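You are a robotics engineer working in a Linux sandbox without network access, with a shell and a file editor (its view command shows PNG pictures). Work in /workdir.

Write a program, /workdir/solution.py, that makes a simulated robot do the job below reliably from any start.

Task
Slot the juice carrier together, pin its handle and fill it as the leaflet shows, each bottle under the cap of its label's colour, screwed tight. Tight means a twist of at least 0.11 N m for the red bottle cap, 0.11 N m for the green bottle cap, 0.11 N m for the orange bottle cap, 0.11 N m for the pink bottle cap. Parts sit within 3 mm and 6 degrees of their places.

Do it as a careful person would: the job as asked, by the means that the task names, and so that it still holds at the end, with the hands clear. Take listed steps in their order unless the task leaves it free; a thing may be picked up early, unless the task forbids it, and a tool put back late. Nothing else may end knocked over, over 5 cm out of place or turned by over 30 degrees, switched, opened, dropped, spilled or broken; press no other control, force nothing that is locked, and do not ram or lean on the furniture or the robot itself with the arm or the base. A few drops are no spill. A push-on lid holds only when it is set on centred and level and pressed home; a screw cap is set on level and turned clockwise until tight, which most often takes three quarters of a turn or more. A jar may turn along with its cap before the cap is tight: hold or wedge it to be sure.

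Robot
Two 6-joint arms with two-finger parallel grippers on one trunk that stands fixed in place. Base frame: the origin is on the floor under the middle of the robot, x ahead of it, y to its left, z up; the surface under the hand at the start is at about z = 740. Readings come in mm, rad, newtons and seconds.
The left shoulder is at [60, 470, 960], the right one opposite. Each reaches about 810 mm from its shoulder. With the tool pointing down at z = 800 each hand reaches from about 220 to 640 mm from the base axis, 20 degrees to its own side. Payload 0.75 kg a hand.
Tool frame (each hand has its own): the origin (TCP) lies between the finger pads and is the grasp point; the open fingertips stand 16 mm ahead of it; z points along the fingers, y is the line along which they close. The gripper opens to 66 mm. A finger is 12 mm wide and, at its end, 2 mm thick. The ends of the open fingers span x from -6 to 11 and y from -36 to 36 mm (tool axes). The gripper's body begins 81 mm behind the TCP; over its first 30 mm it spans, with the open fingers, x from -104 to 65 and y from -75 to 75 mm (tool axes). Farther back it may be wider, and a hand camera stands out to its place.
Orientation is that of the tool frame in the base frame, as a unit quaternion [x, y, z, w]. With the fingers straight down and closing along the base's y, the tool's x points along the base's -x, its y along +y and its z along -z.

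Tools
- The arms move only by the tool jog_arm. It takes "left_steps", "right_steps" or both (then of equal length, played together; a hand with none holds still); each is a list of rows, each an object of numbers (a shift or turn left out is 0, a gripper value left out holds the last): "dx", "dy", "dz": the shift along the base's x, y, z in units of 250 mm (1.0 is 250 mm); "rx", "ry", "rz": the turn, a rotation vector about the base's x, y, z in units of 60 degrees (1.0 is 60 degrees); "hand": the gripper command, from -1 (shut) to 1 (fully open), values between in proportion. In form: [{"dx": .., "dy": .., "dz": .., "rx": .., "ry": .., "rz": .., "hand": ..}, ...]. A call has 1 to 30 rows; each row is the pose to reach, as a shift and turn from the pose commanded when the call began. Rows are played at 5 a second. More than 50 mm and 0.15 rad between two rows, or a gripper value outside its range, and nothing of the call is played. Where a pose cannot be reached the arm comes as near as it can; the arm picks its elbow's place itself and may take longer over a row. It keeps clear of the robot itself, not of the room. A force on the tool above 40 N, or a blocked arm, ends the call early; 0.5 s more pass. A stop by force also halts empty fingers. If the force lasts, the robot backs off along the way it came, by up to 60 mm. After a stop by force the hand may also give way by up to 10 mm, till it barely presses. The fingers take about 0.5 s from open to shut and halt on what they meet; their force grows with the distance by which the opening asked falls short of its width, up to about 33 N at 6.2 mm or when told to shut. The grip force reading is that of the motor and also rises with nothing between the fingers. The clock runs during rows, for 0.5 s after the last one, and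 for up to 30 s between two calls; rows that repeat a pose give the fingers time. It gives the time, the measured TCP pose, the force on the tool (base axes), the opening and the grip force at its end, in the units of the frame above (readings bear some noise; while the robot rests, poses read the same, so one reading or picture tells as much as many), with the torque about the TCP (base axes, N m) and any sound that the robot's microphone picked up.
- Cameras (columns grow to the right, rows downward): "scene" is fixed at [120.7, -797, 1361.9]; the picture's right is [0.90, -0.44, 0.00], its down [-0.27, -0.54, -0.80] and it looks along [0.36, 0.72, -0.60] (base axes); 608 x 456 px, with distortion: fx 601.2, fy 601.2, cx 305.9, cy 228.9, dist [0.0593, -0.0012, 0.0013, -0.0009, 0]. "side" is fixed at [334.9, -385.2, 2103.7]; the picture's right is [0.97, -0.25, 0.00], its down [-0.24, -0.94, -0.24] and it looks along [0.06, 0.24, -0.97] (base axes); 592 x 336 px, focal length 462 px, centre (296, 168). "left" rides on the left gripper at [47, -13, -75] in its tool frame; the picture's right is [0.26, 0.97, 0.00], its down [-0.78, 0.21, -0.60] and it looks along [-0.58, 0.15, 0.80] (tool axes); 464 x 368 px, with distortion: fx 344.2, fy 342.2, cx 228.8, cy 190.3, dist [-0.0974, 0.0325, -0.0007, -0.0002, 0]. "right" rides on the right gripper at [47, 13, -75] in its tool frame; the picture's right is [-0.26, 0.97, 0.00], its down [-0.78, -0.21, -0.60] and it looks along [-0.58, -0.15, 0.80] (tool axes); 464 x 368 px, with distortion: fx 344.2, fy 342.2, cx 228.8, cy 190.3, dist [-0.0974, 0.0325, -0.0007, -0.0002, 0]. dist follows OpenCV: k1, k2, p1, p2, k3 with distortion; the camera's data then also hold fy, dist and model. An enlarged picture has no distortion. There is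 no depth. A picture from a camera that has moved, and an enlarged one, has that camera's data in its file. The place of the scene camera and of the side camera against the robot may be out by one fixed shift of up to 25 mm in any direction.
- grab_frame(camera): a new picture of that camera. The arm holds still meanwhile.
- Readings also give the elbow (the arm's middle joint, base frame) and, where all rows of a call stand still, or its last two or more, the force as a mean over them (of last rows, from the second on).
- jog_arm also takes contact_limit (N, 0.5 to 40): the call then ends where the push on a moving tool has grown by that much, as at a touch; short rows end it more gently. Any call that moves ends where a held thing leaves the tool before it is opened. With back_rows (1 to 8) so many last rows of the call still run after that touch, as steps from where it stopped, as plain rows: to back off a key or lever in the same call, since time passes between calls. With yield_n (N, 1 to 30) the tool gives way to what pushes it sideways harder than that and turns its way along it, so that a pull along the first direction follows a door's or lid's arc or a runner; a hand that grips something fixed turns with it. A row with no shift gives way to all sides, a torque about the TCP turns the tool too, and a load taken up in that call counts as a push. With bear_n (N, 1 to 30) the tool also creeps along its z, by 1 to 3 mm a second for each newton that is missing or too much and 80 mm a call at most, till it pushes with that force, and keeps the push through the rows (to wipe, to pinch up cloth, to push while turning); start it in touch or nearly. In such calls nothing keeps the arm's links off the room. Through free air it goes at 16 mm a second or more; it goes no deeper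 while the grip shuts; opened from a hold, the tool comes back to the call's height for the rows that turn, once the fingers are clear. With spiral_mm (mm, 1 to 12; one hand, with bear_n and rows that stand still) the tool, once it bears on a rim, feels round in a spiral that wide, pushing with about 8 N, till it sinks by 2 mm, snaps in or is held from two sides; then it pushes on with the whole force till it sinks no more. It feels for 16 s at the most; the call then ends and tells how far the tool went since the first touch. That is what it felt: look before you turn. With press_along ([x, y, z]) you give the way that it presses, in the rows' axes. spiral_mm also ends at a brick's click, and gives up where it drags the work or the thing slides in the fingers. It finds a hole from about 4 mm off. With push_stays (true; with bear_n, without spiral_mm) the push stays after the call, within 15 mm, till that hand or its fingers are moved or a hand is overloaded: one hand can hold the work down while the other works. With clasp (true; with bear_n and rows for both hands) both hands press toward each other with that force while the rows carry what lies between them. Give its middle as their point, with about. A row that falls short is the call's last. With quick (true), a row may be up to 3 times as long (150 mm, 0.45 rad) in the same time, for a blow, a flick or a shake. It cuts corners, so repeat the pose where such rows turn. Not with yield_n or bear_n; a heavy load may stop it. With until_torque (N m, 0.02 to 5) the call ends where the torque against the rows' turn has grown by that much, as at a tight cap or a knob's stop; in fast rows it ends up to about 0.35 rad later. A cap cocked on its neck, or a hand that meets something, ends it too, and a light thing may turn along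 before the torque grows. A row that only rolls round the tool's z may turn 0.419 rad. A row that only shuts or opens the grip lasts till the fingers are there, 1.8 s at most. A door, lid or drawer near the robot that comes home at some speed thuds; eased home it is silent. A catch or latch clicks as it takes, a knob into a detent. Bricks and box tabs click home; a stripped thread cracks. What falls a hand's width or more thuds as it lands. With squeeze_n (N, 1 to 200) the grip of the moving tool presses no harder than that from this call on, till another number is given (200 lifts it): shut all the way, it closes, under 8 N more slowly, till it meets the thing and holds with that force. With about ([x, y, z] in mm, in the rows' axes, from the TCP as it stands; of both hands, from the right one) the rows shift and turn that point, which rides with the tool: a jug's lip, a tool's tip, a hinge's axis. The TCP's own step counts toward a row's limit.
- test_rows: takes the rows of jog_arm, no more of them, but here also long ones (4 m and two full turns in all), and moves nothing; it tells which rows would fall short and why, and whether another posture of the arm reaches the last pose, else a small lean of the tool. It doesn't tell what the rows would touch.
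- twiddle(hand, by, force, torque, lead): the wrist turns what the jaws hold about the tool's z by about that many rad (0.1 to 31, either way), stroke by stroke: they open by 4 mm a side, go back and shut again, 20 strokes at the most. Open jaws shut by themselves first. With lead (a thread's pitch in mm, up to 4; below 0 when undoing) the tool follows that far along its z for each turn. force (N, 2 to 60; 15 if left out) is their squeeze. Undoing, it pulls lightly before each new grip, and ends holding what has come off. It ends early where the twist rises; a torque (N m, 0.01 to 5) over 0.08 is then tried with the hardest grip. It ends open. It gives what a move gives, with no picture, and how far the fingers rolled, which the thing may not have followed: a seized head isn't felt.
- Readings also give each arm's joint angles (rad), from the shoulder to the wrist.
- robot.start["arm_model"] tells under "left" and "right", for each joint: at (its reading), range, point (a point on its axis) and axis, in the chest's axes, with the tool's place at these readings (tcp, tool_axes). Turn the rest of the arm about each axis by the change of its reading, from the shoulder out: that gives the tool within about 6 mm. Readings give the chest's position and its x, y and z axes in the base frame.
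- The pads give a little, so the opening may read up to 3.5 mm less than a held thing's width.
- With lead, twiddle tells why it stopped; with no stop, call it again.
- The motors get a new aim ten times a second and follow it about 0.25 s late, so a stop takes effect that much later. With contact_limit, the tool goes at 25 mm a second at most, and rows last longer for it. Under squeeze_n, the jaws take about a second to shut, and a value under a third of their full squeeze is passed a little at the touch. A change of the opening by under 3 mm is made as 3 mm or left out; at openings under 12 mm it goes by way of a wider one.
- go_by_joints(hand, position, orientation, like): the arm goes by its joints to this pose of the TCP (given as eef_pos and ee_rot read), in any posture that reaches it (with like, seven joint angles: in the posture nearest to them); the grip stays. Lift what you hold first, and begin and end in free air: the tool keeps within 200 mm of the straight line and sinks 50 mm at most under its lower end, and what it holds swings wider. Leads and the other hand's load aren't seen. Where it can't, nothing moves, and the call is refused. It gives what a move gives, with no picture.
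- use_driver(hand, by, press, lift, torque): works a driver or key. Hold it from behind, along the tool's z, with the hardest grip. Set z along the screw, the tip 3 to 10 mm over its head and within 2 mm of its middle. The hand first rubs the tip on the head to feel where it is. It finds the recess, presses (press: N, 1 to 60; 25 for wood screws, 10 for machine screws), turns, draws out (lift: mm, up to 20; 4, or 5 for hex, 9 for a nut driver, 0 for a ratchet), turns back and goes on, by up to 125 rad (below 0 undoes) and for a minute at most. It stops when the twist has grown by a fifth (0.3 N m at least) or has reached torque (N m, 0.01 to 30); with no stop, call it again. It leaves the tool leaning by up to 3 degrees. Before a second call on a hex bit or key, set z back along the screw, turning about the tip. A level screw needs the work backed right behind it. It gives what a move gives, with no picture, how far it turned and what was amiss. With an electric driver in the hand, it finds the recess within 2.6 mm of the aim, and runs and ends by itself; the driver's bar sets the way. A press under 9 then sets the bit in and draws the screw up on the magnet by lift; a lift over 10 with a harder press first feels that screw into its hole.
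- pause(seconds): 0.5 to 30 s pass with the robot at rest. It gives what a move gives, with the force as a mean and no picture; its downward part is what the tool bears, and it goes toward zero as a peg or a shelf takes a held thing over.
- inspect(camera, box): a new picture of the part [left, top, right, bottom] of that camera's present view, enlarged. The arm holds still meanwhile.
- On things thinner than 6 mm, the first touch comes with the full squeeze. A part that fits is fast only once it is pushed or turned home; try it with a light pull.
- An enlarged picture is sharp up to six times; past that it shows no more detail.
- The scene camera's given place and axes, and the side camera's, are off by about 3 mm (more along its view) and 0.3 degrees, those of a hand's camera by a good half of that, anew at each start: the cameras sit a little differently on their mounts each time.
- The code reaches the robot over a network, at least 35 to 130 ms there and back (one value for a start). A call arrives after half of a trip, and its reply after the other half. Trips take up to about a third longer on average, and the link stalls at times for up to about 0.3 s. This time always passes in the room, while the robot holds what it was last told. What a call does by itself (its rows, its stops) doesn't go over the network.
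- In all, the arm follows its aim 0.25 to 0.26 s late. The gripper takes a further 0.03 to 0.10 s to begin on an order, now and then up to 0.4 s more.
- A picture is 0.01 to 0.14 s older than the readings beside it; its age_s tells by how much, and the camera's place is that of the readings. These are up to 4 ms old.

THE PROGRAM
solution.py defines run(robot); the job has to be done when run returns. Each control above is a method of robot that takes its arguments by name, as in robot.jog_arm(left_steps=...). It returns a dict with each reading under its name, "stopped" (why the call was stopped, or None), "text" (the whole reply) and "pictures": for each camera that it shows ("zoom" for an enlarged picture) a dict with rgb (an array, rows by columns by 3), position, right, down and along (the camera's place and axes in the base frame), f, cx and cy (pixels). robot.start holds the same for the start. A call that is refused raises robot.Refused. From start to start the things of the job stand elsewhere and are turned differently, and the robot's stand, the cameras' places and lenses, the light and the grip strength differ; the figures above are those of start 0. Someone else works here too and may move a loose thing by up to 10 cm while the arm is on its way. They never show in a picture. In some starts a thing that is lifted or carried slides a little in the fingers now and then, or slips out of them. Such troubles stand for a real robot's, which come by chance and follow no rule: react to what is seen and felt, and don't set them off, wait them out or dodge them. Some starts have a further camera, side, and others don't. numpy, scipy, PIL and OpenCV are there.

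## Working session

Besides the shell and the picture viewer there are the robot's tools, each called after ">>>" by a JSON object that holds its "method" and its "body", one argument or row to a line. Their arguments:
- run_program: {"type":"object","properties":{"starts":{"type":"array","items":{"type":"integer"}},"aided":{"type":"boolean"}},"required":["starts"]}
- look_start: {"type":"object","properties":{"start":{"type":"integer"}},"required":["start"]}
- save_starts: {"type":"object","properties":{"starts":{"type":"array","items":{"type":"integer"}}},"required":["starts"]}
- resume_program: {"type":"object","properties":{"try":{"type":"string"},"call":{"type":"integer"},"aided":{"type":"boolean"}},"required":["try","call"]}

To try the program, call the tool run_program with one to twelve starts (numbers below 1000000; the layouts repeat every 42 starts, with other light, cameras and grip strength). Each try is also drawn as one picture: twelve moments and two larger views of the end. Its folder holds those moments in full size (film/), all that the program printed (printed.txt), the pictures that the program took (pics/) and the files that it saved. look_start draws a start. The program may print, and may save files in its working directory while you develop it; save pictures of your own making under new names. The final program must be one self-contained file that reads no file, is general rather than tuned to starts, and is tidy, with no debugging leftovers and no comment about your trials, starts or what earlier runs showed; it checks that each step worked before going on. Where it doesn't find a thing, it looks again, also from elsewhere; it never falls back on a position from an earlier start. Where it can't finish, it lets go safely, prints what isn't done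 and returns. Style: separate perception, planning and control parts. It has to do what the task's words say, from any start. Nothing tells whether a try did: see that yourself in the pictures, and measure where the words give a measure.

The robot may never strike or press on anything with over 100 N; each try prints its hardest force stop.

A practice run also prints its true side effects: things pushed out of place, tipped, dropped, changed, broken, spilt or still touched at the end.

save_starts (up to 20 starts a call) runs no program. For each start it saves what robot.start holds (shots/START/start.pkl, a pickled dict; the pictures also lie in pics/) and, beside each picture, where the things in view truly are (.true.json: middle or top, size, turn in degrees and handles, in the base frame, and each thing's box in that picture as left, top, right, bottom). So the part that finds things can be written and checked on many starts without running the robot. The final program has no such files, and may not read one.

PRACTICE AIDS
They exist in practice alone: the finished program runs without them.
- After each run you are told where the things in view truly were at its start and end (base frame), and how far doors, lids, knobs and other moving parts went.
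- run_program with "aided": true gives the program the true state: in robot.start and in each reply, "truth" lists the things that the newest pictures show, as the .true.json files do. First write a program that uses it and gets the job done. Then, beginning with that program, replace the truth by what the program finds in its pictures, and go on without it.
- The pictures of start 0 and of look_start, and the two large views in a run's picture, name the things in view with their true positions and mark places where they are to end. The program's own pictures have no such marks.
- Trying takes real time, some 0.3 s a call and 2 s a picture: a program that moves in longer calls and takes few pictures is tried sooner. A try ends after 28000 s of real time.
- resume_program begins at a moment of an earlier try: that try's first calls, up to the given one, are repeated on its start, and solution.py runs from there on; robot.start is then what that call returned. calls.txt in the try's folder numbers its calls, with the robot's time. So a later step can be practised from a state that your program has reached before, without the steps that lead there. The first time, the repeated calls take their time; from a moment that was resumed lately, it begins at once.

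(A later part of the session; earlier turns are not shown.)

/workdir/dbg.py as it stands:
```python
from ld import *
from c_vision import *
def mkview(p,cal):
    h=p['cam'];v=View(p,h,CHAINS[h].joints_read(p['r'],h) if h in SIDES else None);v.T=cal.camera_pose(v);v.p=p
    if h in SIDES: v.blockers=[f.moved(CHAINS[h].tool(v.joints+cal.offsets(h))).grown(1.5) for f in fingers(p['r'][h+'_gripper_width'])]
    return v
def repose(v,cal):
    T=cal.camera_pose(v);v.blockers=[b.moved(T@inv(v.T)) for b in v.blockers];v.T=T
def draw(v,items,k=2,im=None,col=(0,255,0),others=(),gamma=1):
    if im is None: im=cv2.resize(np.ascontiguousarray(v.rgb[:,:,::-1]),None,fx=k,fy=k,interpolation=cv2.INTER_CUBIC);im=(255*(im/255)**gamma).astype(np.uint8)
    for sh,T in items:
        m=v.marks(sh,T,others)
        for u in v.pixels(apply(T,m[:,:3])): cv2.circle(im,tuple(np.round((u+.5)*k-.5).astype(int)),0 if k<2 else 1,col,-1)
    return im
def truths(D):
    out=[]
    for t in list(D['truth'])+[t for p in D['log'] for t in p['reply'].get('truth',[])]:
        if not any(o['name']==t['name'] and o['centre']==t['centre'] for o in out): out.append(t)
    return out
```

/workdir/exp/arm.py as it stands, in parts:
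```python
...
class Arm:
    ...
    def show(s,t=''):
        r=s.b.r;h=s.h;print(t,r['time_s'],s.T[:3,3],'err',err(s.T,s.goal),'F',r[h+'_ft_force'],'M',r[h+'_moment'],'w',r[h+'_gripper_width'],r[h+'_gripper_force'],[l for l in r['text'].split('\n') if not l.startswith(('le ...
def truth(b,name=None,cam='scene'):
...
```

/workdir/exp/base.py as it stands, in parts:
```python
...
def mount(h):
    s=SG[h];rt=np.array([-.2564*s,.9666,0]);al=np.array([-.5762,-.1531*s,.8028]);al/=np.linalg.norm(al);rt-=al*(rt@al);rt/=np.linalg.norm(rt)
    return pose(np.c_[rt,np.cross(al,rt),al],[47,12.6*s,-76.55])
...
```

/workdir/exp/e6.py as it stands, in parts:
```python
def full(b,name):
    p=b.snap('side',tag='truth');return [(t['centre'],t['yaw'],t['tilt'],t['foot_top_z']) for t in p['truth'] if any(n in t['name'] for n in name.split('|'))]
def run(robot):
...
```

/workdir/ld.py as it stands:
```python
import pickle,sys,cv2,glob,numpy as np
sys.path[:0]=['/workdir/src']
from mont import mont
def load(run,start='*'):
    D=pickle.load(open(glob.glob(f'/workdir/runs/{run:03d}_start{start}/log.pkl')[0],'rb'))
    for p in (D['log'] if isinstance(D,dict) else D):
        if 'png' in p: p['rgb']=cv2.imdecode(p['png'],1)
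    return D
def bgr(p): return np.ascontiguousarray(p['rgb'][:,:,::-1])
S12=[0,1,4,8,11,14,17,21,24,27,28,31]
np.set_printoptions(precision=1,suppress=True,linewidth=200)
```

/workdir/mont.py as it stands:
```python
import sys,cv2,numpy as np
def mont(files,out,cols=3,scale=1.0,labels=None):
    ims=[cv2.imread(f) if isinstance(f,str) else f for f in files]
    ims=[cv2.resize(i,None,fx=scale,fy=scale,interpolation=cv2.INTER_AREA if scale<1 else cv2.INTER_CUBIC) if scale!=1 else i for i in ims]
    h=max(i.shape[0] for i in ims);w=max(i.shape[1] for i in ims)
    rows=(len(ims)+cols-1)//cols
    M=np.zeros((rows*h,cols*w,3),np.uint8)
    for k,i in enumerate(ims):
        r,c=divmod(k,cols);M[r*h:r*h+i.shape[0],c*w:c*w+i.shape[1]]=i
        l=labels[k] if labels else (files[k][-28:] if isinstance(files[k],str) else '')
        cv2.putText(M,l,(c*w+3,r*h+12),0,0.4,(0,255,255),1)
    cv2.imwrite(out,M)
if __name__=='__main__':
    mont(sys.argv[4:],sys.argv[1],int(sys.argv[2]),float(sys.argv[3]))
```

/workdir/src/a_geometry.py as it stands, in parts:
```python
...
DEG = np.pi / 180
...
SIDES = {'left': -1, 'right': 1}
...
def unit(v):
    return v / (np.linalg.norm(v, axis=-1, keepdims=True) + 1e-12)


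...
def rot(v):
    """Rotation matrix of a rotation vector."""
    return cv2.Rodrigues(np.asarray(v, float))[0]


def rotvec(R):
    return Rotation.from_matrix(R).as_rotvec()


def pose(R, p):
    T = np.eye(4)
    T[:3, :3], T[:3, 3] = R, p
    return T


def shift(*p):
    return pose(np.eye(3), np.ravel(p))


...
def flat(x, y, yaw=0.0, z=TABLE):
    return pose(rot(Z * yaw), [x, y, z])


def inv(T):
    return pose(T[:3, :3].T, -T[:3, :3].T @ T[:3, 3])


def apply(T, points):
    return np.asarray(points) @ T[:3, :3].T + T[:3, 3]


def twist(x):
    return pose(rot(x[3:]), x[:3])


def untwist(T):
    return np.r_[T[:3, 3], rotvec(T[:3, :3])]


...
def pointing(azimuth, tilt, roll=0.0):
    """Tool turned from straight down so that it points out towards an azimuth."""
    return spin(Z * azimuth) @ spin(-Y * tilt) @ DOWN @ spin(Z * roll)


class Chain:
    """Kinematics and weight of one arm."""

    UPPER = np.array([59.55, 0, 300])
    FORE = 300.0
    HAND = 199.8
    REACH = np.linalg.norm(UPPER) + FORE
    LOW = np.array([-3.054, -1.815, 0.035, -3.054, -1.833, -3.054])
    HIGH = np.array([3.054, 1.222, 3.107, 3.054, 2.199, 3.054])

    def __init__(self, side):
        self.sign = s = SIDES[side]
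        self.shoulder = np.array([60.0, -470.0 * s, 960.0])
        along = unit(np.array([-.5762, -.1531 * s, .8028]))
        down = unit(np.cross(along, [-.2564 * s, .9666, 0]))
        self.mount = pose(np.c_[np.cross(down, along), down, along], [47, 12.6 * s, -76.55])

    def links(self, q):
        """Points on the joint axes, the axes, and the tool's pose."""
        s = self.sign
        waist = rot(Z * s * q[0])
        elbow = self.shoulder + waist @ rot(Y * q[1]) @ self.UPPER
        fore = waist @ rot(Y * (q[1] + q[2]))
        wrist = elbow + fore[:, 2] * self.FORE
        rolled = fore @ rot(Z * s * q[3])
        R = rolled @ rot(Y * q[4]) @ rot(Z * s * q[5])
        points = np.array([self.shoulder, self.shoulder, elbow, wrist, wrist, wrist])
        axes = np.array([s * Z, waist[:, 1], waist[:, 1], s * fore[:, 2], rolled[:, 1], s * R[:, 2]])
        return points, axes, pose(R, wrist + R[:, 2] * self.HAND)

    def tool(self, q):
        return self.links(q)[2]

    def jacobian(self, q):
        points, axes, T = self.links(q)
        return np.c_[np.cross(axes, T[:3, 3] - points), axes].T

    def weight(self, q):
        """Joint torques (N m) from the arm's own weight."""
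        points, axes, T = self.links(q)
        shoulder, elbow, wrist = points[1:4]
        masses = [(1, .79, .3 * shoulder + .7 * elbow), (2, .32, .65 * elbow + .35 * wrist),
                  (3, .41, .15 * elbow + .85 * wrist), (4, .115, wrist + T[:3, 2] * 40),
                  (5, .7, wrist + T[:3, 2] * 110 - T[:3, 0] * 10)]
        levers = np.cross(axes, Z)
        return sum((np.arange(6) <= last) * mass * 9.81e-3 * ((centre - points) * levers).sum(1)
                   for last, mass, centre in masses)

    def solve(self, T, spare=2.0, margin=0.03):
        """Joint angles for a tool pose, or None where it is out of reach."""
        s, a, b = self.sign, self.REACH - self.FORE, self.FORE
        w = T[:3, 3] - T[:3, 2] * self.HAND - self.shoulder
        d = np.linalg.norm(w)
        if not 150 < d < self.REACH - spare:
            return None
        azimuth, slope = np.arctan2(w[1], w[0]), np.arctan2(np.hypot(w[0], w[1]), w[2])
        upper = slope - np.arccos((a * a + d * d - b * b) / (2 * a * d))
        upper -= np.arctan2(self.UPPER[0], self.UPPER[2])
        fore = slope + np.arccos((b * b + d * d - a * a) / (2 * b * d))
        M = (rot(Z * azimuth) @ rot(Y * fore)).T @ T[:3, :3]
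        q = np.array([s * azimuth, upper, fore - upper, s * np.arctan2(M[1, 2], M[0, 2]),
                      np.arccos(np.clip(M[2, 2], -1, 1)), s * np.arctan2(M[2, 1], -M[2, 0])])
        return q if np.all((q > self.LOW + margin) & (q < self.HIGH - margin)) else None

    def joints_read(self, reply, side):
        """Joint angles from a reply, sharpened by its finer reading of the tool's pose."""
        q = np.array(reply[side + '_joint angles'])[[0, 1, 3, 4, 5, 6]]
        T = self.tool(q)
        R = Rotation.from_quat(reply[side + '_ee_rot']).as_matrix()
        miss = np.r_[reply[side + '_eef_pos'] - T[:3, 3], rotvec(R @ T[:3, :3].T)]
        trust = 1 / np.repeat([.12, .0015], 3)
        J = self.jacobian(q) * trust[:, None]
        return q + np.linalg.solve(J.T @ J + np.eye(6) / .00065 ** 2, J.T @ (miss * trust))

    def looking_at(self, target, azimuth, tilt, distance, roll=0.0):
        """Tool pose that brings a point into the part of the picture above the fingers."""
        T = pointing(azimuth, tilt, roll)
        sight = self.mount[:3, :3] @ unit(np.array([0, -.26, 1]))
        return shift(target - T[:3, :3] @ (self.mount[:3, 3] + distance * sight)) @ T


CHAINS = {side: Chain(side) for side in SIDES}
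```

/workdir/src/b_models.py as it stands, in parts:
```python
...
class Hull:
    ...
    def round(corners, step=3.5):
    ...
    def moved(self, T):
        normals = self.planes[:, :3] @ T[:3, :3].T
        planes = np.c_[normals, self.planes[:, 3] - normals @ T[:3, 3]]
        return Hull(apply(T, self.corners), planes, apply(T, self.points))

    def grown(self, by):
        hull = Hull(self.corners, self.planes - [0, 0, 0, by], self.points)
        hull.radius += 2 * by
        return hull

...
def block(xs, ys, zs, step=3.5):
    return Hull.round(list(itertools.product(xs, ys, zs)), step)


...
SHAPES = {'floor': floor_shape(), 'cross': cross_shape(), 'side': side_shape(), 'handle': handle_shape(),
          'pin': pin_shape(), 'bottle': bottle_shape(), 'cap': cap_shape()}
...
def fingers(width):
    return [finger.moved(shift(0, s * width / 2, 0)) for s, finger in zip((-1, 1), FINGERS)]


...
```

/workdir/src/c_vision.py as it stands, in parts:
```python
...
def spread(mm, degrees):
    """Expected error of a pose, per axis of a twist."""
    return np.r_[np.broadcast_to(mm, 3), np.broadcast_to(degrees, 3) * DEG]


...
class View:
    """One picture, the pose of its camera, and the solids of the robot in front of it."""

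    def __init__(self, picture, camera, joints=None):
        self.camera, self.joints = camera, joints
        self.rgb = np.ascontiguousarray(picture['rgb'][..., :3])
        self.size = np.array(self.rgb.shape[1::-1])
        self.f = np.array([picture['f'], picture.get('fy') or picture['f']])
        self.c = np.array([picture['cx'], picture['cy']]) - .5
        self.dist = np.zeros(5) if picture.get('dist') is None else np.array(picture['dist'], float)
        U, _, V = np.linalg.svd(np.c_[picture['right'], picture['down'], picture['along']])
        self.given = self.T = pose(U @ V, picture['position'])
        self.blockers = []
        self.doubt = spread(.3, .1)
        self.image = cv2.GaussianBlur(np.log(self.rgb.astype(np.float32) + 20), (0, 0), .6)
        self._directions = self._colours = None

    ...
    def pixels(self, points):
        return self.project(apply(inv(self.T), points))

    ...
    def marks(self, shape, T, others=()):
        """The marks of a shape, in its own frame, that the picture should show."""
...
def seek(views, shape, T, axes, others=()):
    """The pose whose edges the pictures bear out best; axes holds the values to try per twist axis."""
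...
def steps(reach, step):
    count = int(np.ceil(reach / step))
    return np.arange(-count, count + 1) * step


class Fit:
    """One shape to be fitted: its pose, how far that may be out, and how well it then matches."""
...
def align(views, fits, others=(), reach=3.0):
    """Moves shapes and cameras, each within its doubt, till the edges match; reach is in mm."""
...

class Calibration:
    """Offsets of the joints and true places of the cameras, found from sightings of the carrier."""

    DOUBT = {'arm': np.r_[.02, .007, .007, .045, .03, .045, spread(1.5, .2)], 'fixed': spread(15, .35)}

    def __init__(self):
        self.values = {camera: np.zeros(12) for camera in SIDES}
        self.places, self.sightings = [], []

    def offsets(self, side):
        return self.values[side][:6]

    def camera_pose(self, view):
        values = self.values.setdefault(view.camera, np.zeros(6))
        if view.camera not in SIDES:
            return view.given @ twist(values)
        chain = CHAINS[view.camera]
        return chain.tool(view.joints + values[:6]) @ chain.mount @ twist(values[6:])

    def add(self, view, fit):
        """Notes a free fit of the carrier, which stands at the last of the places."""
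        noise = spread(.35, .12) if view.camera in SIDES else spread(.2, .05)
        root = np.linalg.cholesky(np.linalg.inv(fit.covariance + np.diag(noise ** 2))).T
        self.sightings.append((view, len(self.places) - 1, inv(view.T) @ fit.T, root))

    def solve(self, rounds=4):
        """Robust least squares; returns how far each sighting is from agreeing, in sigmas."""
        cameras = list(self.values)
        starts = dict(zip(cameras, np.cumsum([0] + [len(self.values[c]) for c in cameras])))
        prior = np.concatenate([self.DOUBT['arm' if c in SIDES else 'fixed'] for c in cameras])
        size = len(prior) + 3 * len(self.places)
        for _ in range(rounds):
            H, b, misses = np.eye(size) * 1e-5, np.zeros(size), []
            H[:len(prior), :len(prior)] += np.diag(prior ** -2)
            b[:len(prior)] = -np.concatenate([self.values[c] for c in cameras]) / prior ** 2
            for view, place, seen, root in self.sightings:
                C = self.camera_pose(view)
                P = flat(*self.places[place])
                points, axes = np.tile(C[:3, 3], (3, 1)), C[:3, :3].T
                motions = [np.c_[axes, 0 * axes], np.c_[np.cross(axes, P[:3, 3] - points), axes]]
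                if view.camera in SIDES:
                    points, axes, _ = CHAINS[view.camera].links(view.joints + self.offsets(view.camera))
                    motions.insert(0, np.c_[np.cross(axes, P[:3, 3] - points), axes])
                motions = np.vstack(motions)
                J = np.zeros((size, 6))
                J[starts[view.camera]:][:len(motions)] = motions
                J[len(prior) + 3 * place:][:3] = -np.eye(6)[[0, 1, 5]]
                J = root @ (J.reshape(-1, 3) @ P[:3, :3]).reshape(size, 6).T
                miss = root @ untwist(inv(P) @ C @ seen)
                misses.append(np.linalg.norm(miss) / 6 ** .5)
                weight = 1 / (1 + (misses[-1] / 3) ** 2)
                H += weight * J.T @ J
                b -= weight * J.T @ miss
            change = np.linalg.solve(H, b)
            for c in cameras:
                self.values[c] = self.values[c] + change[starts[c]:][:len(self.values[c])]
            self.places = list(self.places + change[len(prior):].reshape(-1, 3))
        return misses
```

View /workdir/v/a.png

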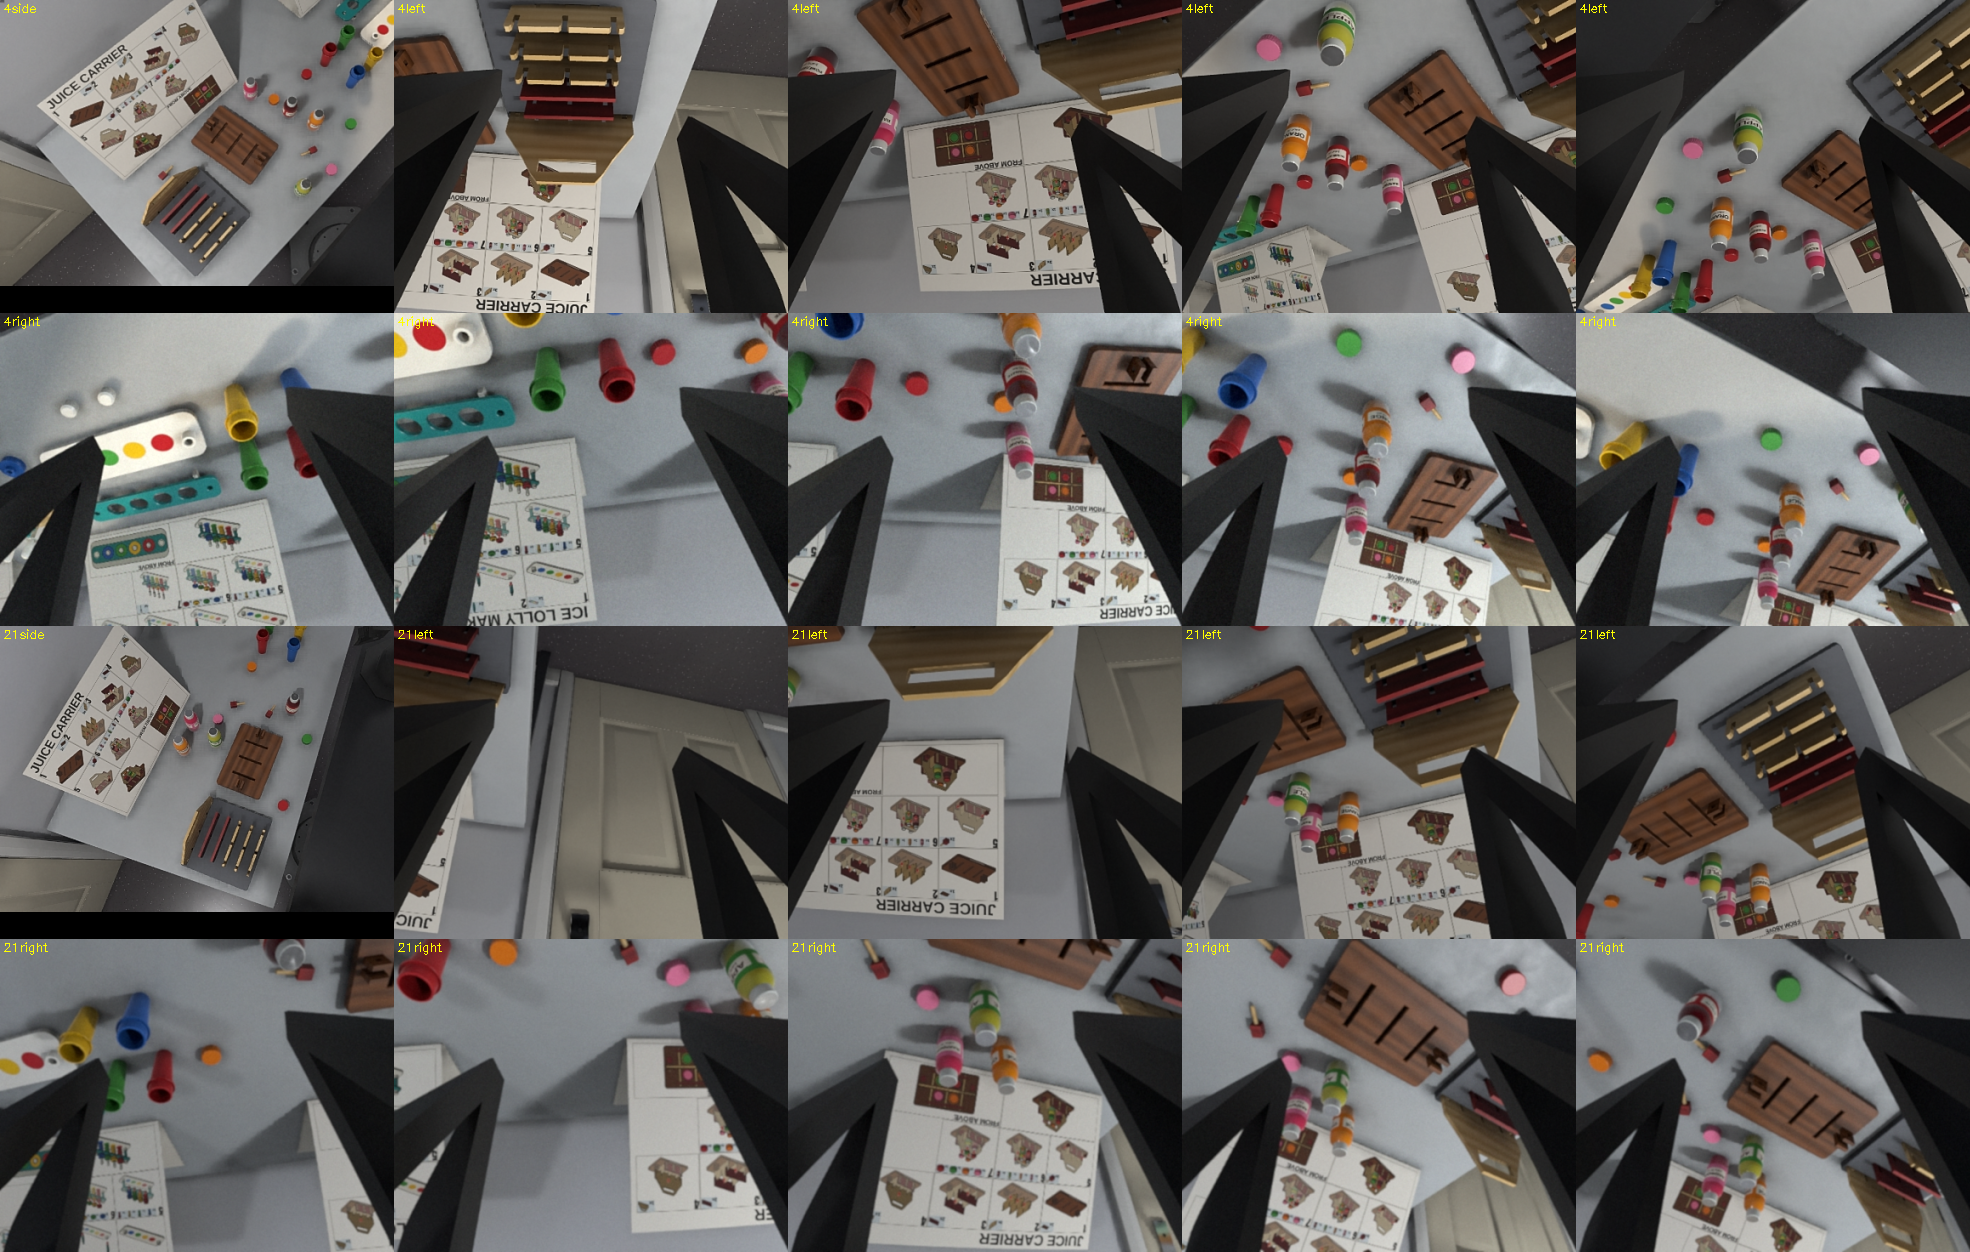

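```bash
cd /workdir && cat t7.py; cat runs/012_start0/pics/006_left.json | head -c 900; echo; head -20 runs/012_start0/calls.txt | cut -c1-200
```

```text
from dbg import *
from scipy.optimize import least_squares
C=pickle.load(open('cal12.pkl','rb'))
def fk(c,q,x):
    s=c.sign;g=c.weight(q);q=q+x[:6]*.01+np.r_[0,x[20:24],0]*g*.001
    waist=rot([x[18]*.01,x[19]*.01,0])@rot(Z*s*q[0]);el=c.shoulder+x[12:15]+waist@rot(Y*q[1])@(c.UPPER*(1+x[15]/300));fore=waist@rot(Y*(q[1]+q[2]));w=el+fore[:,2]*(300+x[16]);R=fore@rot(Z*s*q[3])@rot(Y*q[4])@rot(Z*s*q[5])
    return pose(R,w+R[:,2]*(199.8+x[17]))@c.mount@twist(x[6:12]*[1,1,1,.001,.001,.001])
modes={'base':[],'shoulder':[12,13,14],'links':[15,16],'tiltbase':[18,19],'comp':[20,21,22,23],'sh+tilt':[12,13,14,18,19],'all':list(range(12,24))}
sig=np.r_[3,1,1,5,4,5,1.5,1.5,1.5,3,3,3,10,10,10,3,3,2,1,1,2,2,10,10]
for s in (8,14,1,31,17,11):
  F=[t for t in truths(load(12,s)) if 'floor' in t['name']][0]
  for h in SIDES:
    S=[x for x,m in zip(C[s].sightings,C[s].solve(1)) if x[0].camera==h and m<4];line=''
    for name,idx in modes.items():
        idx=list(range(12))+idx
        def res(y):
            x=np.zeros(24);x[idx]=y[3:];P=flat(F['centre'][0]+y[0],F['centre'][1]+y[1],(F['yaw']+y[2])*DEG)
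            return np.r_[np.concatenate([root@untwist(inv(P)@fk(CHAINS[h],v.joints,x)@seen) for v,_,seen,root in S]),y[:3]/.3,y[3:]/sig[idx]]
        r=least_squares(res,np.zeros(3+len(idx)));line+=f' | {name} {2*r.cost:.0f} '+(str(r.x[15:]) if name in('shoulder','comp','sh+tilt') else '')
    print(s,h[0],line)
{"position": [224.6, 317.1, 1092.6], "right": [-0.1516, 0.9872, -0.0488], "down": [0.6334, 0.1349, 0.7619], "along": [0.7588, 0.0846, -0.6458], "f": 344.2, "cx": 228.8, "cy": 190.3, "fy": 342.2, "dist": [-0.0974, 0.0325, -0.0007, -0.0002, 0], "model": "radial", "age_s": 0.12}
1 2.1 s go_by_joints
2 3.8 s go_by_joints
3 3.8 s grab_frame
4 3.9 s grab_frame
5 5.1 s jog_arm
6 5.2 s grab_frame
7 6.5 s jog_arm
8 6.6 s grab_frame
9 7.8 s jog_arm
10 7.8 s grab_frame
11 8.8 s jog_arm
12 8.8 s grab_frame
13 10.3 s jog_arm
14 10.3 s grab_frame
15 11.5 s jog_arm
16 11.6 s grab_frame
17 12.5 s jog_arm
18 12.6 s grab_frame
19 14.0 s jog_arm
20 14.0 s grab_frame
```

```bash
cd /workdir && cat > t8.py <<'E'
from dbg import *
from scipy.optimize import least_squares
C=pickle.load(open('cal12.pkl','rb'))
def fk(c,q,x):
    s=c.sign;g=c.weight(q);q=q+x[:6]*.01+np.r_[0,x[20:24],0]*g*.001+np.r_[0,0,0,x[24:26],0]*np.tanh(g/.1)*.001
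    waist=rot([x[18]*.01,x[19]*.01,0])@rot(Z*s*q[0]);el=c.shoulder+x[12:15]+waist@rot(Y*q[1])@(c.UPPER*(1+x[15]/300));fore=waist@rot(Y*(q[1]+q[2]));w=el+fore[:,2]*(300+x[16]);R=fore@rot(Z*s*q[3])@rot(Y*q[4])@rot(Z*s*q[5])
    return pose(R,w+R[:,2]*(199.8+x[17]))@c.mount@twist(x[6:12]*[1,1,1,.001,.001,.001])
b=[12,13,14,18,19]
modes={'base':[],'sh':[12,13,14],'sh+tilt':b,'+links':b+[15,16],'+comp':b+[20,21,22,23],'+back':b+[24,25]}
sig=np.r_[3,1,1,5,4,5,1.5,1.5,1.5,3,3,3,6,6,6,3,3,2,.5,.5,2,2,10,10,5,5]
for s in S12:
  F=[t for t in truths(load(12,s)) if 'floor' in t['name']][0]
  for h in SIDES:
    S=[x for x,m in zip(C[s].sightings,C[s].solve(1)) if x[0].camera==h and m<4];line=''
    for x in S: x[0].joints=CHAINS[h].solve(x[0].given@inv(CHAINS[h].mount),0,0)
    for name,idx in modes.items():
        idx=list(range(12))+idx
        def res(y):
            x=np.zeros(26);x[idx]=y[3:];P=flat(F['centre'][0]+y[0],F['centre'][1]+y[1],(F['yaw']+y[2])*DEG)
            return np.r_[np.concatenate([root@untwist(inv(P)@fk(CHAINS[h],v.joints,x)@seen) for v,_,seen,root in S]),y[:3]/.3,y[3:]/sig[idx]]
        r=least_squares(res,np.zeros(3+len(idx)));line+=f' | {name} {2*r.cost:.0f} '+(str(r.x[15:]) if name in('sh+tilt',) else str(r.x[20:]) if name=='+comp' else '')
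    print(s,h[0],len(S),line)
E
python3 t8.py
```

```text
0 l 9  | base 227  | sh 208  | sh+tilt 208 [ 2.2 -1.  -4.1  0.1 -0. ] | +links 206  | +comp 190 [-0.2  3.6  8.1  8.8] | +back 168 
0 r 9  | base 305  | sh 213  | sh+tilt 207 [-2.8 -1.9 -3.9 -0.4  0.5] | +links 198  | +comp 185 [-0.2  2.7  6.  11.8] | +back 176 
1 l 7  | base 195  | sh 128  | sh+tilt 119 [ 4.5 -3.5 -0.9  0.7  0.1] | +links 119  | +comp 118 [-0.  -0.4  2.5  4.4] | +back 118 
1 r 9  | base 125  | sh 52  | sh+tilt 39 [ 6.6  2.2 -2.6 -0.4  0.9] | +links 38  | +comp 31 [-0.2  0.4  7.3  7.4] | +back 38 
4 l 9  | base 80  | sh 38  | sh+tilt 35 [-7.5 -5.7 -1.8  0.3  0. ] | +links 35  | +comp 31 [-0.1  2.4  2.5 -0.4] | +back 35 
4 r 9  | base 95  | sh 76  | sh+tilt 55 [ 5.8 -1.4 -2.5  0.2  0.9] | +links 55  | +comp 51 [ 0.1  2.   4.2 -3.1] | +back 46 
8 l 9  | base 276  | sh 66  | sh+tilt 46 [-8.8  2.7 -1.4 -0.2  0.8] | +links 38  | +comp 42 [-0.2  1.6  0.8 -4.4] | +back 42 
8 r 9  | base 329  | sh 98  | sh+tilt 76 [-7.1 -4.  -1.8 -0.2 -0.8] | +links 74  | +comp 72 [ 0.3  1.1 -0.4  2. ] | +back 71 
11 l 9  | base 86  | sh 60  | sh+tilt 45 [-1.1  2.6 -2.6 -0.2 -0.7] | +links 44  | +comp 44 [ 0.  -0.9 -2.6  1.7] | +back 45 
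11 r 9  | base 72  | sh 61  | sh+tilt 47 [ 0.9  1.2 -1.3 -0.3 -0.6] | +links 47  | +comp 47 [-0.   0.2 -1.8 -0.3] | +back 47 
14 l 9  | base 18  | sh 15  | sh+tilt 15 [ 2.7  1.9  0.5 -0.2  0. ] | +links 15  | +comp 15 [ 0.1  0.   0.6 -0.1] | +back 15 
14 r 9  | base 714  | sh 50  | sh+tilt 41 [-12.1  -5.   -2.3   0.1   0.7] | +links 40  | +comp 36 [0.1 0.4 5.9 5.5] | +back 32 
17 l 9  | base 199  | sh 106  | sh+tilt 98 [-3.3  3.7 -3.6  0.1  0.7] | +links 87  | +comp 98 [-0.   0.1 -1.4 -1. ] | +back 98 
17 r 9  | base 72  | sh 39  | sh+tilt 38 [-3.7  1.9 -3.6 -0.2 -0.1] | +links 29  | +comp 31 [0.3 0.2 6.6 6.3] | +back 32 
21 l 8  | base 56  | sh 48  | sh+tilt 37 [-3.7 -4.4 -2.1  0.5  0.7] | +links 37  | +comp 35 [-0.2 -0.2  3.8  1.5] | +back 37 
21 r 9  | base 71  | sh 37  | sh+tilt 32 [ 3.1  1.1 -2.1 -0.4 -0.2] | +links 29  | +comp 32 [0.  0.4 1.5 0.1] | +back 32 
24 l 9  | base 144  | sh 63  | sh+tilt 58 [ 3.8 -3.4 -2.5  0.5  0. ] | +links 58  | +comp 53 [-0.1  0.8  5.   6.2] | +back 49 
24 r 9  | base 86  | sh 76  | sh+tilt 75 [ 3.6 -4.8 -1.5  0.2 -0.1] | +links 73  | +comp 70 [ 0.4  1.  -1.7 -2.9] | +back 75 
27 l 8  | base 130  | sh 104  | sh+tilt 101 [-0.7  3.2 -0.9 -0.3 -0.1] | +links 91  | +comp 91 [-0.9 -0.7 -2.1 -4.8] | +back 99 
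27 r 9  | base 59  | sh 51  | sh+tilt 49 [ 5.8 -4.1 -1.2 -0.3  0.1] | +links 49  | +comp 49 [ 0.2  0.2 -0.7 -1.5] | +back 48 
28 l 9  | base 144  | sh 63  | sh+tilt 29 [ 2.  -2.8 -3.2  0.2 -1. ] | +links 24  | +comp 25 [0.4 1.  2.  1.2] | +back 29 
28 r 9  | base 103  | sh 33  | sh+tilt 33 [-1.6 -4.1 -1.8  0.1  0. ] | +links 32  | +comp 26 [ 0.1  0.6 -0.8  3.6] | +back 26 
31 l 9  | base 177  | sh 155  | sh+tilt 143 [-4.6  0.2 -0.9  0.3 -0.6] | +links 138  | +comp 135 [0.1 0.6 1.8 9.4] | +back 123 
31 r 9  | base 616  | sh 159  | sh+tilt 140 [-9.4 -3.1 -5.9 -0.5  1. ] | +links 130  | +comp 117 [ 0.3  1.7 11.6 10.7] | +back 132 
```

```bash
cd /workdir && mkdir -p old && cp -r src old/src1 && mv t[1-8].py t?.pkl cal12.pkl old/ && python3 - <<'E'
s=open('src/a_geometry.py').read()
s=s[:s.index('class Chain:')]+'''class Chain:
    """Kinematics and weight of one arm, from the joint angles as they are read.

    Its errors are the offsets of the six joints, a twist of its foot and a twist of its camera.
    """

    UPPER = np.array([59.55, 0, 300])
    FORE = 300.0
    HAND = 199.8
    LOW = np.array([-1.9, -1.5, 0.5, -2.4, 0.28, -2.95])      # the range that plans keep to
    HIGH = np.array([1.9, 1.15, 2.8, 2.4, 2.1, 2.95])

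    def __init__(self, side, errors=np.zeros(18)):
        self.sign = s = SIDES[side]
        self.offsets = errors[:6]
        self.foot = shift(60, -470 * s, 960) @ twist(errors[6:12])
        self.shoulder = self.foot[:3, 3]
        along = unit(np.array([-.5762, -.1531 * s, .8028]))
        down = unit(np.cross(along, [-.2564 * s, .9666, 0]))
        self.mount = pose(np.c_[np.cross(down, along), down, along], [47, 12.6 * s, -76.55]) @ twist(errors[12:])

    def links(self, q):
        """Points on the joint axes, the axes, and the tool's pose."""
        s, q = self.sign, q + self.offsets
        waist = self.foot[:3, :3] @ rot(Z * s * q[0])
        elbow = self.shoulder + waist @ rot(Y * q[1]) @ self.UPPER
        fore = waist @ rot(Y * (q[1] + q[2]))
        wrist = elbow + fore[:, 2] * self.FORE
        rolled = fore @ rot(Z * s * q[3])
        R = rolled @ rot(Y * q[4]) @ rot(Z * s * q[5])
        points = np.array([self.shoulder, self.shoulder, elbow, wrist, wrist, wrist])
        axes = np.array([s * waist[:, 2], waist[:, 1], waist[:, 1], s * fore[:, 2], rolled[:, 1], s * R[:, 2]])
        return points, axes, pose(R, wrist + R[:, 2] * self.HAND)

    def tool(self, q):
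        return self.links(q)[2]

    def jacobian(self, q, point=None):
        points, axes, T = self.links(q)
        return np.c_[np.cross(axes, (T[:3, 3] if point is None else point) - points), axes].T

    def weight(self, q):
        """Joint torques (N m) from the arm's own weight."""
        points, axes, T = self.links(q)
        shoulder, elbow, wrist = points[1:4]
        masses = [(1, .79, .3 * shoulder + .7 * elbow), (2, .32, .65 * elbow + .35 * wrist),
                  (3, .41, .15 * elbow + .85 * wrist), (4, .115, wrist + T[:3, 2] * 40),
                  (5, .7, wrist + T[:3, 2] * 110 - T[:3, 0] * 10)]
        levers = np.cross(axes, Z)
        return sum((np.arange(6) <= last) * mass * 9.81e-3 * ((centre - points) * levers).sum(1)
                   for last, mass, centre in masses)

    def solve(self, T):
        """Joint angles for one tool pose or an array of them; NaN beyond the arm's length."""
        s, a, b = self.sign, np.linalg.norm(self.UPPER), self.FORE
        T = inv(self.foot) @ T
        x, y, z = np.moveaxis(T[..., :3, 3] - T[..., :3, 2] * self.HAND, -1, 0)
        azimuth, slope, d = np.arctan2(y, x), np.arctan2(np.hypot(x, y), z), np.sqrt(x * x + y * y + z * z)
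        with np.errstate(invalid='ignore'):
            upper = slope - np.arccos((a * a + d * d - b * b) / (2 * a * d))
            fore = slope + np.arccos((b * b + d * d - a * a) / (2 * b * d))
        upper = upper - np.arctan2(self.UPPER[0], self.UPPER[2])
        ca, sa, cf, sf = (v[..., None] for v in (np.cos(azimuth), np.sin(azimuth), np.cos(fore), np.sin(fore)))
        outward, across = ca * T[..., 0, :3] + sa * T[..., 1, :3], ca * T[..., 1, :3] - sa * T[..., 0, :3]
        under, along = cf * outward - sf * T[..., 2, :3], sf * outward + cf * T[..., 2, :3]
        q = [s * azimuth, upper, fore - upper, s * np.arctan2(across[..., 2], under[..., 2]),
             np.arccos(along[..., 2].clip(-1, 1)), s * np.arctan2(along[..., 1], -along[..., 0])]
        return np.stack(q, -1) - self.offsets

    def strain(self, T):
        """Nought for a tool pose that is reached with ease, one at the end of the range, infinite beyond."""
        q = self.solve(T)
        room = np.nan_to_num(np.minimum(q - self.LOW, self.HIGH - q), nan=-1)
        return np.where(room.min(-1) > 0, np.exp(-room / .2).sum(-1), np.inf)

    def joints_read(self, reply, side):
        """Joint angles from a reply, sharpened by its finer reading of the tool's pose."""
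        q = np.array(reply[side + '_joint angles'])[[0, 1, 3, 4, 5, 6]]
        T = self.tool(q)
        R = Rotation.from_quat(reply[side + '_ee_rot']).as_matrix()
        miss = np.r_[reply[side + '_eef_pos'] - T[:3, 3], rotvec(R @ T[:3, :3].T)]
        trust = 1 / np.repeat([.12, .0015], 3)
        J = self.jacobian(q) * trust[:, None]
        return q + np.linalg.solve(J.T @ J + np.eye(6) / .00065 ** 2, J.T @ (miss * trust))

    def looking_at(self, target, azimuth, tilt, distance, roll=0.0):
        """Tool pose that brings a point into the part of the picture above the fingers."""
        T = pointing(azimuth, tilt, roll)
        sight = self.mount[:3, :3] @ unit(np.array([0, -.26, 1]))
        return shift(target - T[:3, :3] @ (self.mount[:3, 3] + distance * sight)) @ T


NOMINAL = {side: Chain(side) for side in SIDES}
'''
open('src/a_geometry.py','w').write(s)
s=open('src/c_vision.py').read()
s=s[:s.index('class Calibration:')]+'''class Calibration:
    """Errors of the arms and true places of the cameras, found from sightings of the carrier."""

    ARM_DOUBT = np.r_[.02, .008, .008, .045, .03, .045, spread([5, 5, 3], [.3, .3, .01]), spread(1.3, .2)]
    FIXED_DOUBT = spread(15, .35)

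    def __init__(self):
        self.errors = {side: np.zeros(18) for side in SIDES}
        self.chains = dict(NOMINAL)
        self.places, self.sightings = [], []

    def camera_pose(self, camera, given):
        """Where a camera truly is, from where the robot says that it is."""
        if camera not in SIDES:
            return given @ twist(self.errors.setdefault(camera, np.zeros(6)))
        chain = self.chains[camera]
        return chain.tool(self.joints(camera, given)) @ chain.mount

    @staticmethod
    def joints(side, given):
        return NOMINAL[side].solve(given @ inv(NOMINAL[side].mount))

    def count(self, camera):
        return sum(sighting[0] == camera for sighting in self.sightings)

    def add(self, view, fit):
        """Notes a free fit of the carrier, which stands at the last of the places."""
        noise = spread(.35, .12) if view.camera in SIDES else spread(.2, .05)
        root = np.linalg.cholesky(np.linalg.inv(fit.covariance + np.diag(noise ** 2))).T
        self.sightings.append((view.camera, view.given, len(self.places) - 1, inv(view.T) @ fit.T, root))

    def solve(self, rounds=4):
        """Robust least squares; returns how far each sighting is from agreeing, in sigmas."""
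        cameras = list(self.errors)
        starts = dict(zip(cameras, np.cumsum([0] + [len(self.errors[c]) for c in cameras])))
        prior = np.concatenate([self.ARM_DOUBT if c in SIDES else self.FIXED_DOUBT for c in cameras])
        size = len(prior) + 3 * len(self.places)
        for _ in range(rounds):
            H, b, misses = np.eye(size) * 1e-5, np.zeros(size), []
            H[:len(prior), :len(prior)] += np.diag(prior ** -2)
            b[:len(prior)] = -np.concatenate([self.errors[c] for c in cameras]) / prior ** 2
            for camera, given, place, seen, root in self.sightings:
                C, P = self.camera_pose(camera, given), flat(*self.places[place])
                motions = motions_of(C, P[:3, 3])
                if camera in SIDES:
                    chain = self.chains[camera]
                    joints = chain.jacobian(self.joints(camera, given), P[:3, 3]).T
                    motions = np.vstack([joints, motions_of(chain.foot, P[:3, 3]), motions])
                J = np.zeros((size, 6))
                J[starts[camera]:][:len(motions)] = motions
                J[len(prior) + 3 * place:][:3] = -np.eye(6)[[0, 1, 5]]
                J = root @ (J.reshape(-1, 3) @ P[:3, :3]).reshape(size, 6).T
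                miss = root @ untwist(inv(P) @ C @ seen)
                misses.append(np.linalg.norm(miss) / 6 ** .5)
                weight = 1 / (1 + (misses[-1] / 3) ** 2)
                H += weight * J.T @ J
                b -= weight * J.T @ miss
            change = np.linalg.solve(H, b)
            for c in cameras:
                self.errors[c] = self.errors[c] + change[starts[c]:][:len(self.errors[c])]
            self.chains.update({side: Chain(side, self.errors[side]) for side in SIDES})
            self.places = list(self.places + change[len(prior):].reshape(-1, 3))
        return np.array(misses)


def motions_of(frame, point):
    """How a point and its axes move under each of the six twists of a frame that carries it."""
    axes = frame[:3, :3].T
    return np.block([[axes, 0 * axes], [np.cross(axes, point - frame[:3, 3]), axes]])
'''
s=s.replace("def __init__(self, picture, camera, joints=None):\n        self.camera, self.joints = camera, joints","def __init__(self, picture, camera):\n        self.camera = camera")
open('src/c_vision.py','w').write(s)
E
python3 - <<'E'
from ld import *
D=pickle.load(open('runs/010_start11/log.pkl','rb')) if glob.glob('runs/010_start11') else None
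import os;print(sorted(os.listdir('runs'))[:14])
for p in D[:12]: print(p['cam'],p['tag'],p['rgb'].shape,p['position'],p['right'],p['along'],p['f'],p['cx'],p['cy'],p.get('fy'),p.get('dist'))
E
```

```text
['003_start0', '004_start0', '005_start11', '006_start11', '007_start11', '008_start11', '009_start11', '010_start11', '011_start11', '012_start0', '012_start1', '012_start11', '012_start14', '012_start17']
side truth (336, 592, 3) [ 145.7   31.  1730. ] [ 0.4 -0.9  0. ] [ 0.1  0.1 -1. ] 375.1 296.0 168.0 None None
right held (368, 464, 3) [ 406.3 -136.2  970.5] [-0.5  0.9  0. ] [ 0.5  0.3 -0.8] 344.2 228.8 190.3 342.2 [-0.1  0.  -0.  -0.   0. ]
left pre (368, 464, 3) [207.5  15.2 872.3] [ 0.8  0.6 -0.2] [ 0.6 -0.8  0.1] 344.2 228.8 190.3 342.2 [-0.1  0.  -0.  -0.   0. ]
left z (374, 464, 3) [207.5  15.2 872.3] [ 0.8  0.6 -0.2] [ 0.6 -0.8  0.1] 1169.3 376.3 554.3 None None
left pre (368, 464, 3) [207.   15.7 871.2] [ 0.8  0.6 -0.2] [ 0.6 -0.8  0.1] 344.2 228.8 190.3 342.2 [-0.1  0.  -0.  -0.   0. ]
left z (374, 464, 3) [207.   15.7 871.2] [ 0.8  0.6 -0.2] [ 0.6 -0.8  0.1] 1180.1 375.9 545.1 None None
left pre (368, 464, 3) [206.8  16.4 870.5] [ 0.8  0.6 -0.2] [ 0.6 -0.8  0.1] 344.2 228.8 190.3 342.2 [-0.1  0.  -0.  -0.   0. ]
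left z (374, 464, 3) [206.8  16.4 870.5] [ 0.8  0.6 -0.2] [ 0.6 -0.8  0.1] 1188.5 378.6 540.5 None None
side truth (336, 592, 3) [ 145.7   31.  1730. ] [ 0.4 -0.9  0. ] [ 0.1  0.1 -1. ] 375.1 296.0 168.0 None None
side truth (336, 592, 3) [ 145.7   31.  1730. ] [ 0.4 -0.9  0. ] [ 0.1  0.1 -1. ] 375.1 296.0 168.0 None None
left pre (368, 464, 3) [206.6  16.8 869.4] [ 0.8  0.6 -0.2] [ 0.6 -0.8  0.1] 344.2 228.8 190.3 342.2 [-0.1  0.  -0.  -0.   0. ]
left z (374, 464, 3) [206.6  16.8 869.3] [ 0.8  0.6 -0.2] [ 0.6 -0.8  0.1] 1181.6 379.4 525.9 None None
```

```bash
cd /workdir && cat > dbg.py <<'E'
from ld import *
from c_vision import *
def mkview(p,cal):
    h=p['cam'];v=View(p,h);v.p=p;repose(v,cal);return v
def repose(v,cal):
    h=v.camera;v.T=cal.camera_pose(h,v.given)
    if h in SIDES: v.blockers=[f.moved(v.T@inv(cal.chains[h].mount)).grown(1.5) for f in fingers(v.p['r'][h+'_gripper_width'])]
def draw(v,items,k=2,im=None,col=(0,255,0),others=(),gamma=1):
    if im is None: im=cv2.resize(np.ascontiguousarray(v.rgb[:,:,::-1]),None,fx=k,fy=k,interpolation=cv2.INTER_CUBIC);im=(255*(im/255)**gamma).astype(np.uint8)
    for sh,T in items:
        m=v.marks(sh,T,others)
        for u in v.pixels(apply(T,m[:,:3])): cv2.circle(im,tuple(np.round((u+.5)*k-.5).astype(int)),0 if k<2 else 1,col,-1)
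    return im
def truths(D):
    out=[]
    for t in list(D['truth'])+[t for p in D['log'] for t in p['reply'].get('truth',[])]:
        if not any(o['name']==t['name'] and o['centre']==t['centre'] for o in out): out.append(t)
    return out
def tpose(t): return flat(*t['centre'][:2],t['yaw']*DEG,t['foot_top_z'][0])
def scene12(s):
    D=load(12,s);cal=pickle.load(open('cal12.pkl','rb'))[s];tr=truths(D);F=[t for t in tr if 'floor' in t['name']][0]
    A=flat(*cal.places[0])@inv(tpose(F));A=shift(flat(*cal.places[0])[:3,3]-tpose(F)[:3,3])
    for t in tr: t['T']=A@tpose(t)
    return [mkview(p,cal) for p in D['log']],tr,cal
E
cat > t6.py <<'E'
from dbg import *
import time
out={}
for h in SIDES:
    d=[]
    for s in range(32):
        st=pickle.load(open(f'shots/{s}/start.pkl','rb'));p=st['pictures'][h] if 'pictures' in st else st[h];c=NOMINAL[h]
        d.append(untwist(inv(c.tool(c.joints_read(st,h))@c.mount)@View(p,h).given)*[1,1,1,1e3,1e3,1e3])
    print(h,np.mean(d,0).round(2).tolist(),np.std(d,0).round(2).tolist())
for s in S12:
    t0=time.time();D=load(12,s);tr=truths(D);F=[t for t in tr if 'floor' in t['name']][0];cal=Calibration();cal.places.append(np.r_[F['centre'][:2],F['yaw']*DEG]);ms=[];sh=SHAPES['floor']
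    for p in [p for p in D['log'] if p['tag']=='calib']+[p for p in D['log'] if p['tag']=='fixed']:
        v=mkview(p,cal);n=cal.count(v.camera);T=flat(*cal.places[-1])
        if n<3: T=seek([v],sh,T,[steps(60,5),steps(60,5),0,0,0,steps(.12,.04)])
        T=seek([v],sh,T,[steps(7.5,1.5),steps(7.5,1.5),steps(4,4),0,0,steps(.03,.015)])
        f=Fit(sh,T,spread(10,3));v.doubt=spread(0,0);align([v],[f],reach=4);ms.append(f.match)
        if f.match>.4: cal.add(v,f);m=cal.solve()
    print(s,'%.0fs'%(time.time()-t0),cal.places[0]-np.r_[F['centre'][:2],F['yaw']*DEG],'miss',np.round(m,1))
    out[s]=cal
pickle.dump(out,open('cal12.pkl','wb'))
E
python3 t6.py
```

```text
left [0.14, -0.06, -0.03, -0.96, 0.26, -0.04] [0.27, 0.29, 0.24, 0.88, 0.94, 1.09]
right [0.16, -0.12, 0.01, -0.82, 0.19, 0.26] [0.99, 0.73, 0.5, 0.88, 1.0, 1.18]
0 3s [-1.6 -0.7 -0. ] miss [2.5 2.9 1.5 2.  1.3 1.7 1.1 1.7 2.4 2.  1.  0.9 1.8 0.9 4.6 1.2 1.1 1.3 0.4 1. ]
1 3s [-4.4 -1.2 -0. ] miss [8.  0.6 0.7 0.8 1.  1.1 0.6 0.7 0.9 0.9 0.6 0.3 0.9 0.6 0.9 0.5 1.  0.9 0.5 0.4]
4 3s [ 0.9  0.3 -0. ] miss [1.2 0.7 0.5 0.3 0.4 0.6 0.7 0.6 0.4 1.  0.6 1.3 0.5 1.4 0.8 0.8 1.  0.7 0.2 0.5]
8 3s [ 8.8 -1.4 -0. ] miss [1.3 0.7 0.3 0.3 0.5 0.5 1.2 0.4 0.7 1.3 1.  0.8 1.8 0.7 1.3 0.6 1.  1.1 0.6 1.3]
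11 3s [ 0.3 -0.2  0. ] miss [1.6 0.8 0.7 0.9 0.7 0.6 0.3 0.3 0.8 0.7 0.5 0.5 0.3 0.5 0.8 1.7 0.8 1.3 0.8 0.5]
14 3s [4.9 5.1 0. ] miss [0.3 0.3 0.8 0.6 0.5 0.3 0.5 0.5 0.3 0.3 0.5 0.8 0.5 0.7 1.  0.6 0.8 0.8 0.3 0.5]
17 3s [ 4.8 -0.6  0. ] miss [0.9 0.8 0.4 0.8 0.4 0.6 0.5 0.7 0.7 1.  0.9 0.3 0.6 0.6 0.9 0.6 0.8 0.7 1.1 1.4]
21 3s [-1.2  0.2 -0. ] miss [10.3  1.5  0.4  0.5  0.3  0.9  0.5  0.4  0.4  0.7  0.4  0.6  0.7  1.1  0.7  0.6  0.5  0.8  0.2  0.1]
24 3s [-4.   2.5 -0. ] miss [1.  0.9 1.3 0.8 0.6 1.7 0.5 0.6 0.6 1.1 1.2 1.2 1.9 0.4 0.8 0.7 1.2 0.7 1.5 0.5]
27 3s [-2.4  0.7 -0. ] miss [0.5 0.4 0.6 0.5 0.6 0.6 0.5 0.3 0.5 0.8 1.1 1.  0.7 0.8 0.9 1.  1.  0.9 0.6 1.6]
28 3s [-0.4  4.4  0. ] miss [0.5 0.8 0.6 0.5 0.4 0.4 0.7 0.9 0.6 0.7 0.6 0.6 0.8 0.7 0.5 1.1 0.8 0.7 0.2 0.4]
31 3s [ 7.4  0.5 -0. ] miss [1.1 3.6 1.1 0.9 1.3 0.5 1.1 2.1 0.6 2.1 1.  0.9 1.3 1.4 1.3 0.7 1.8 2.2 0.5 0.4]
```

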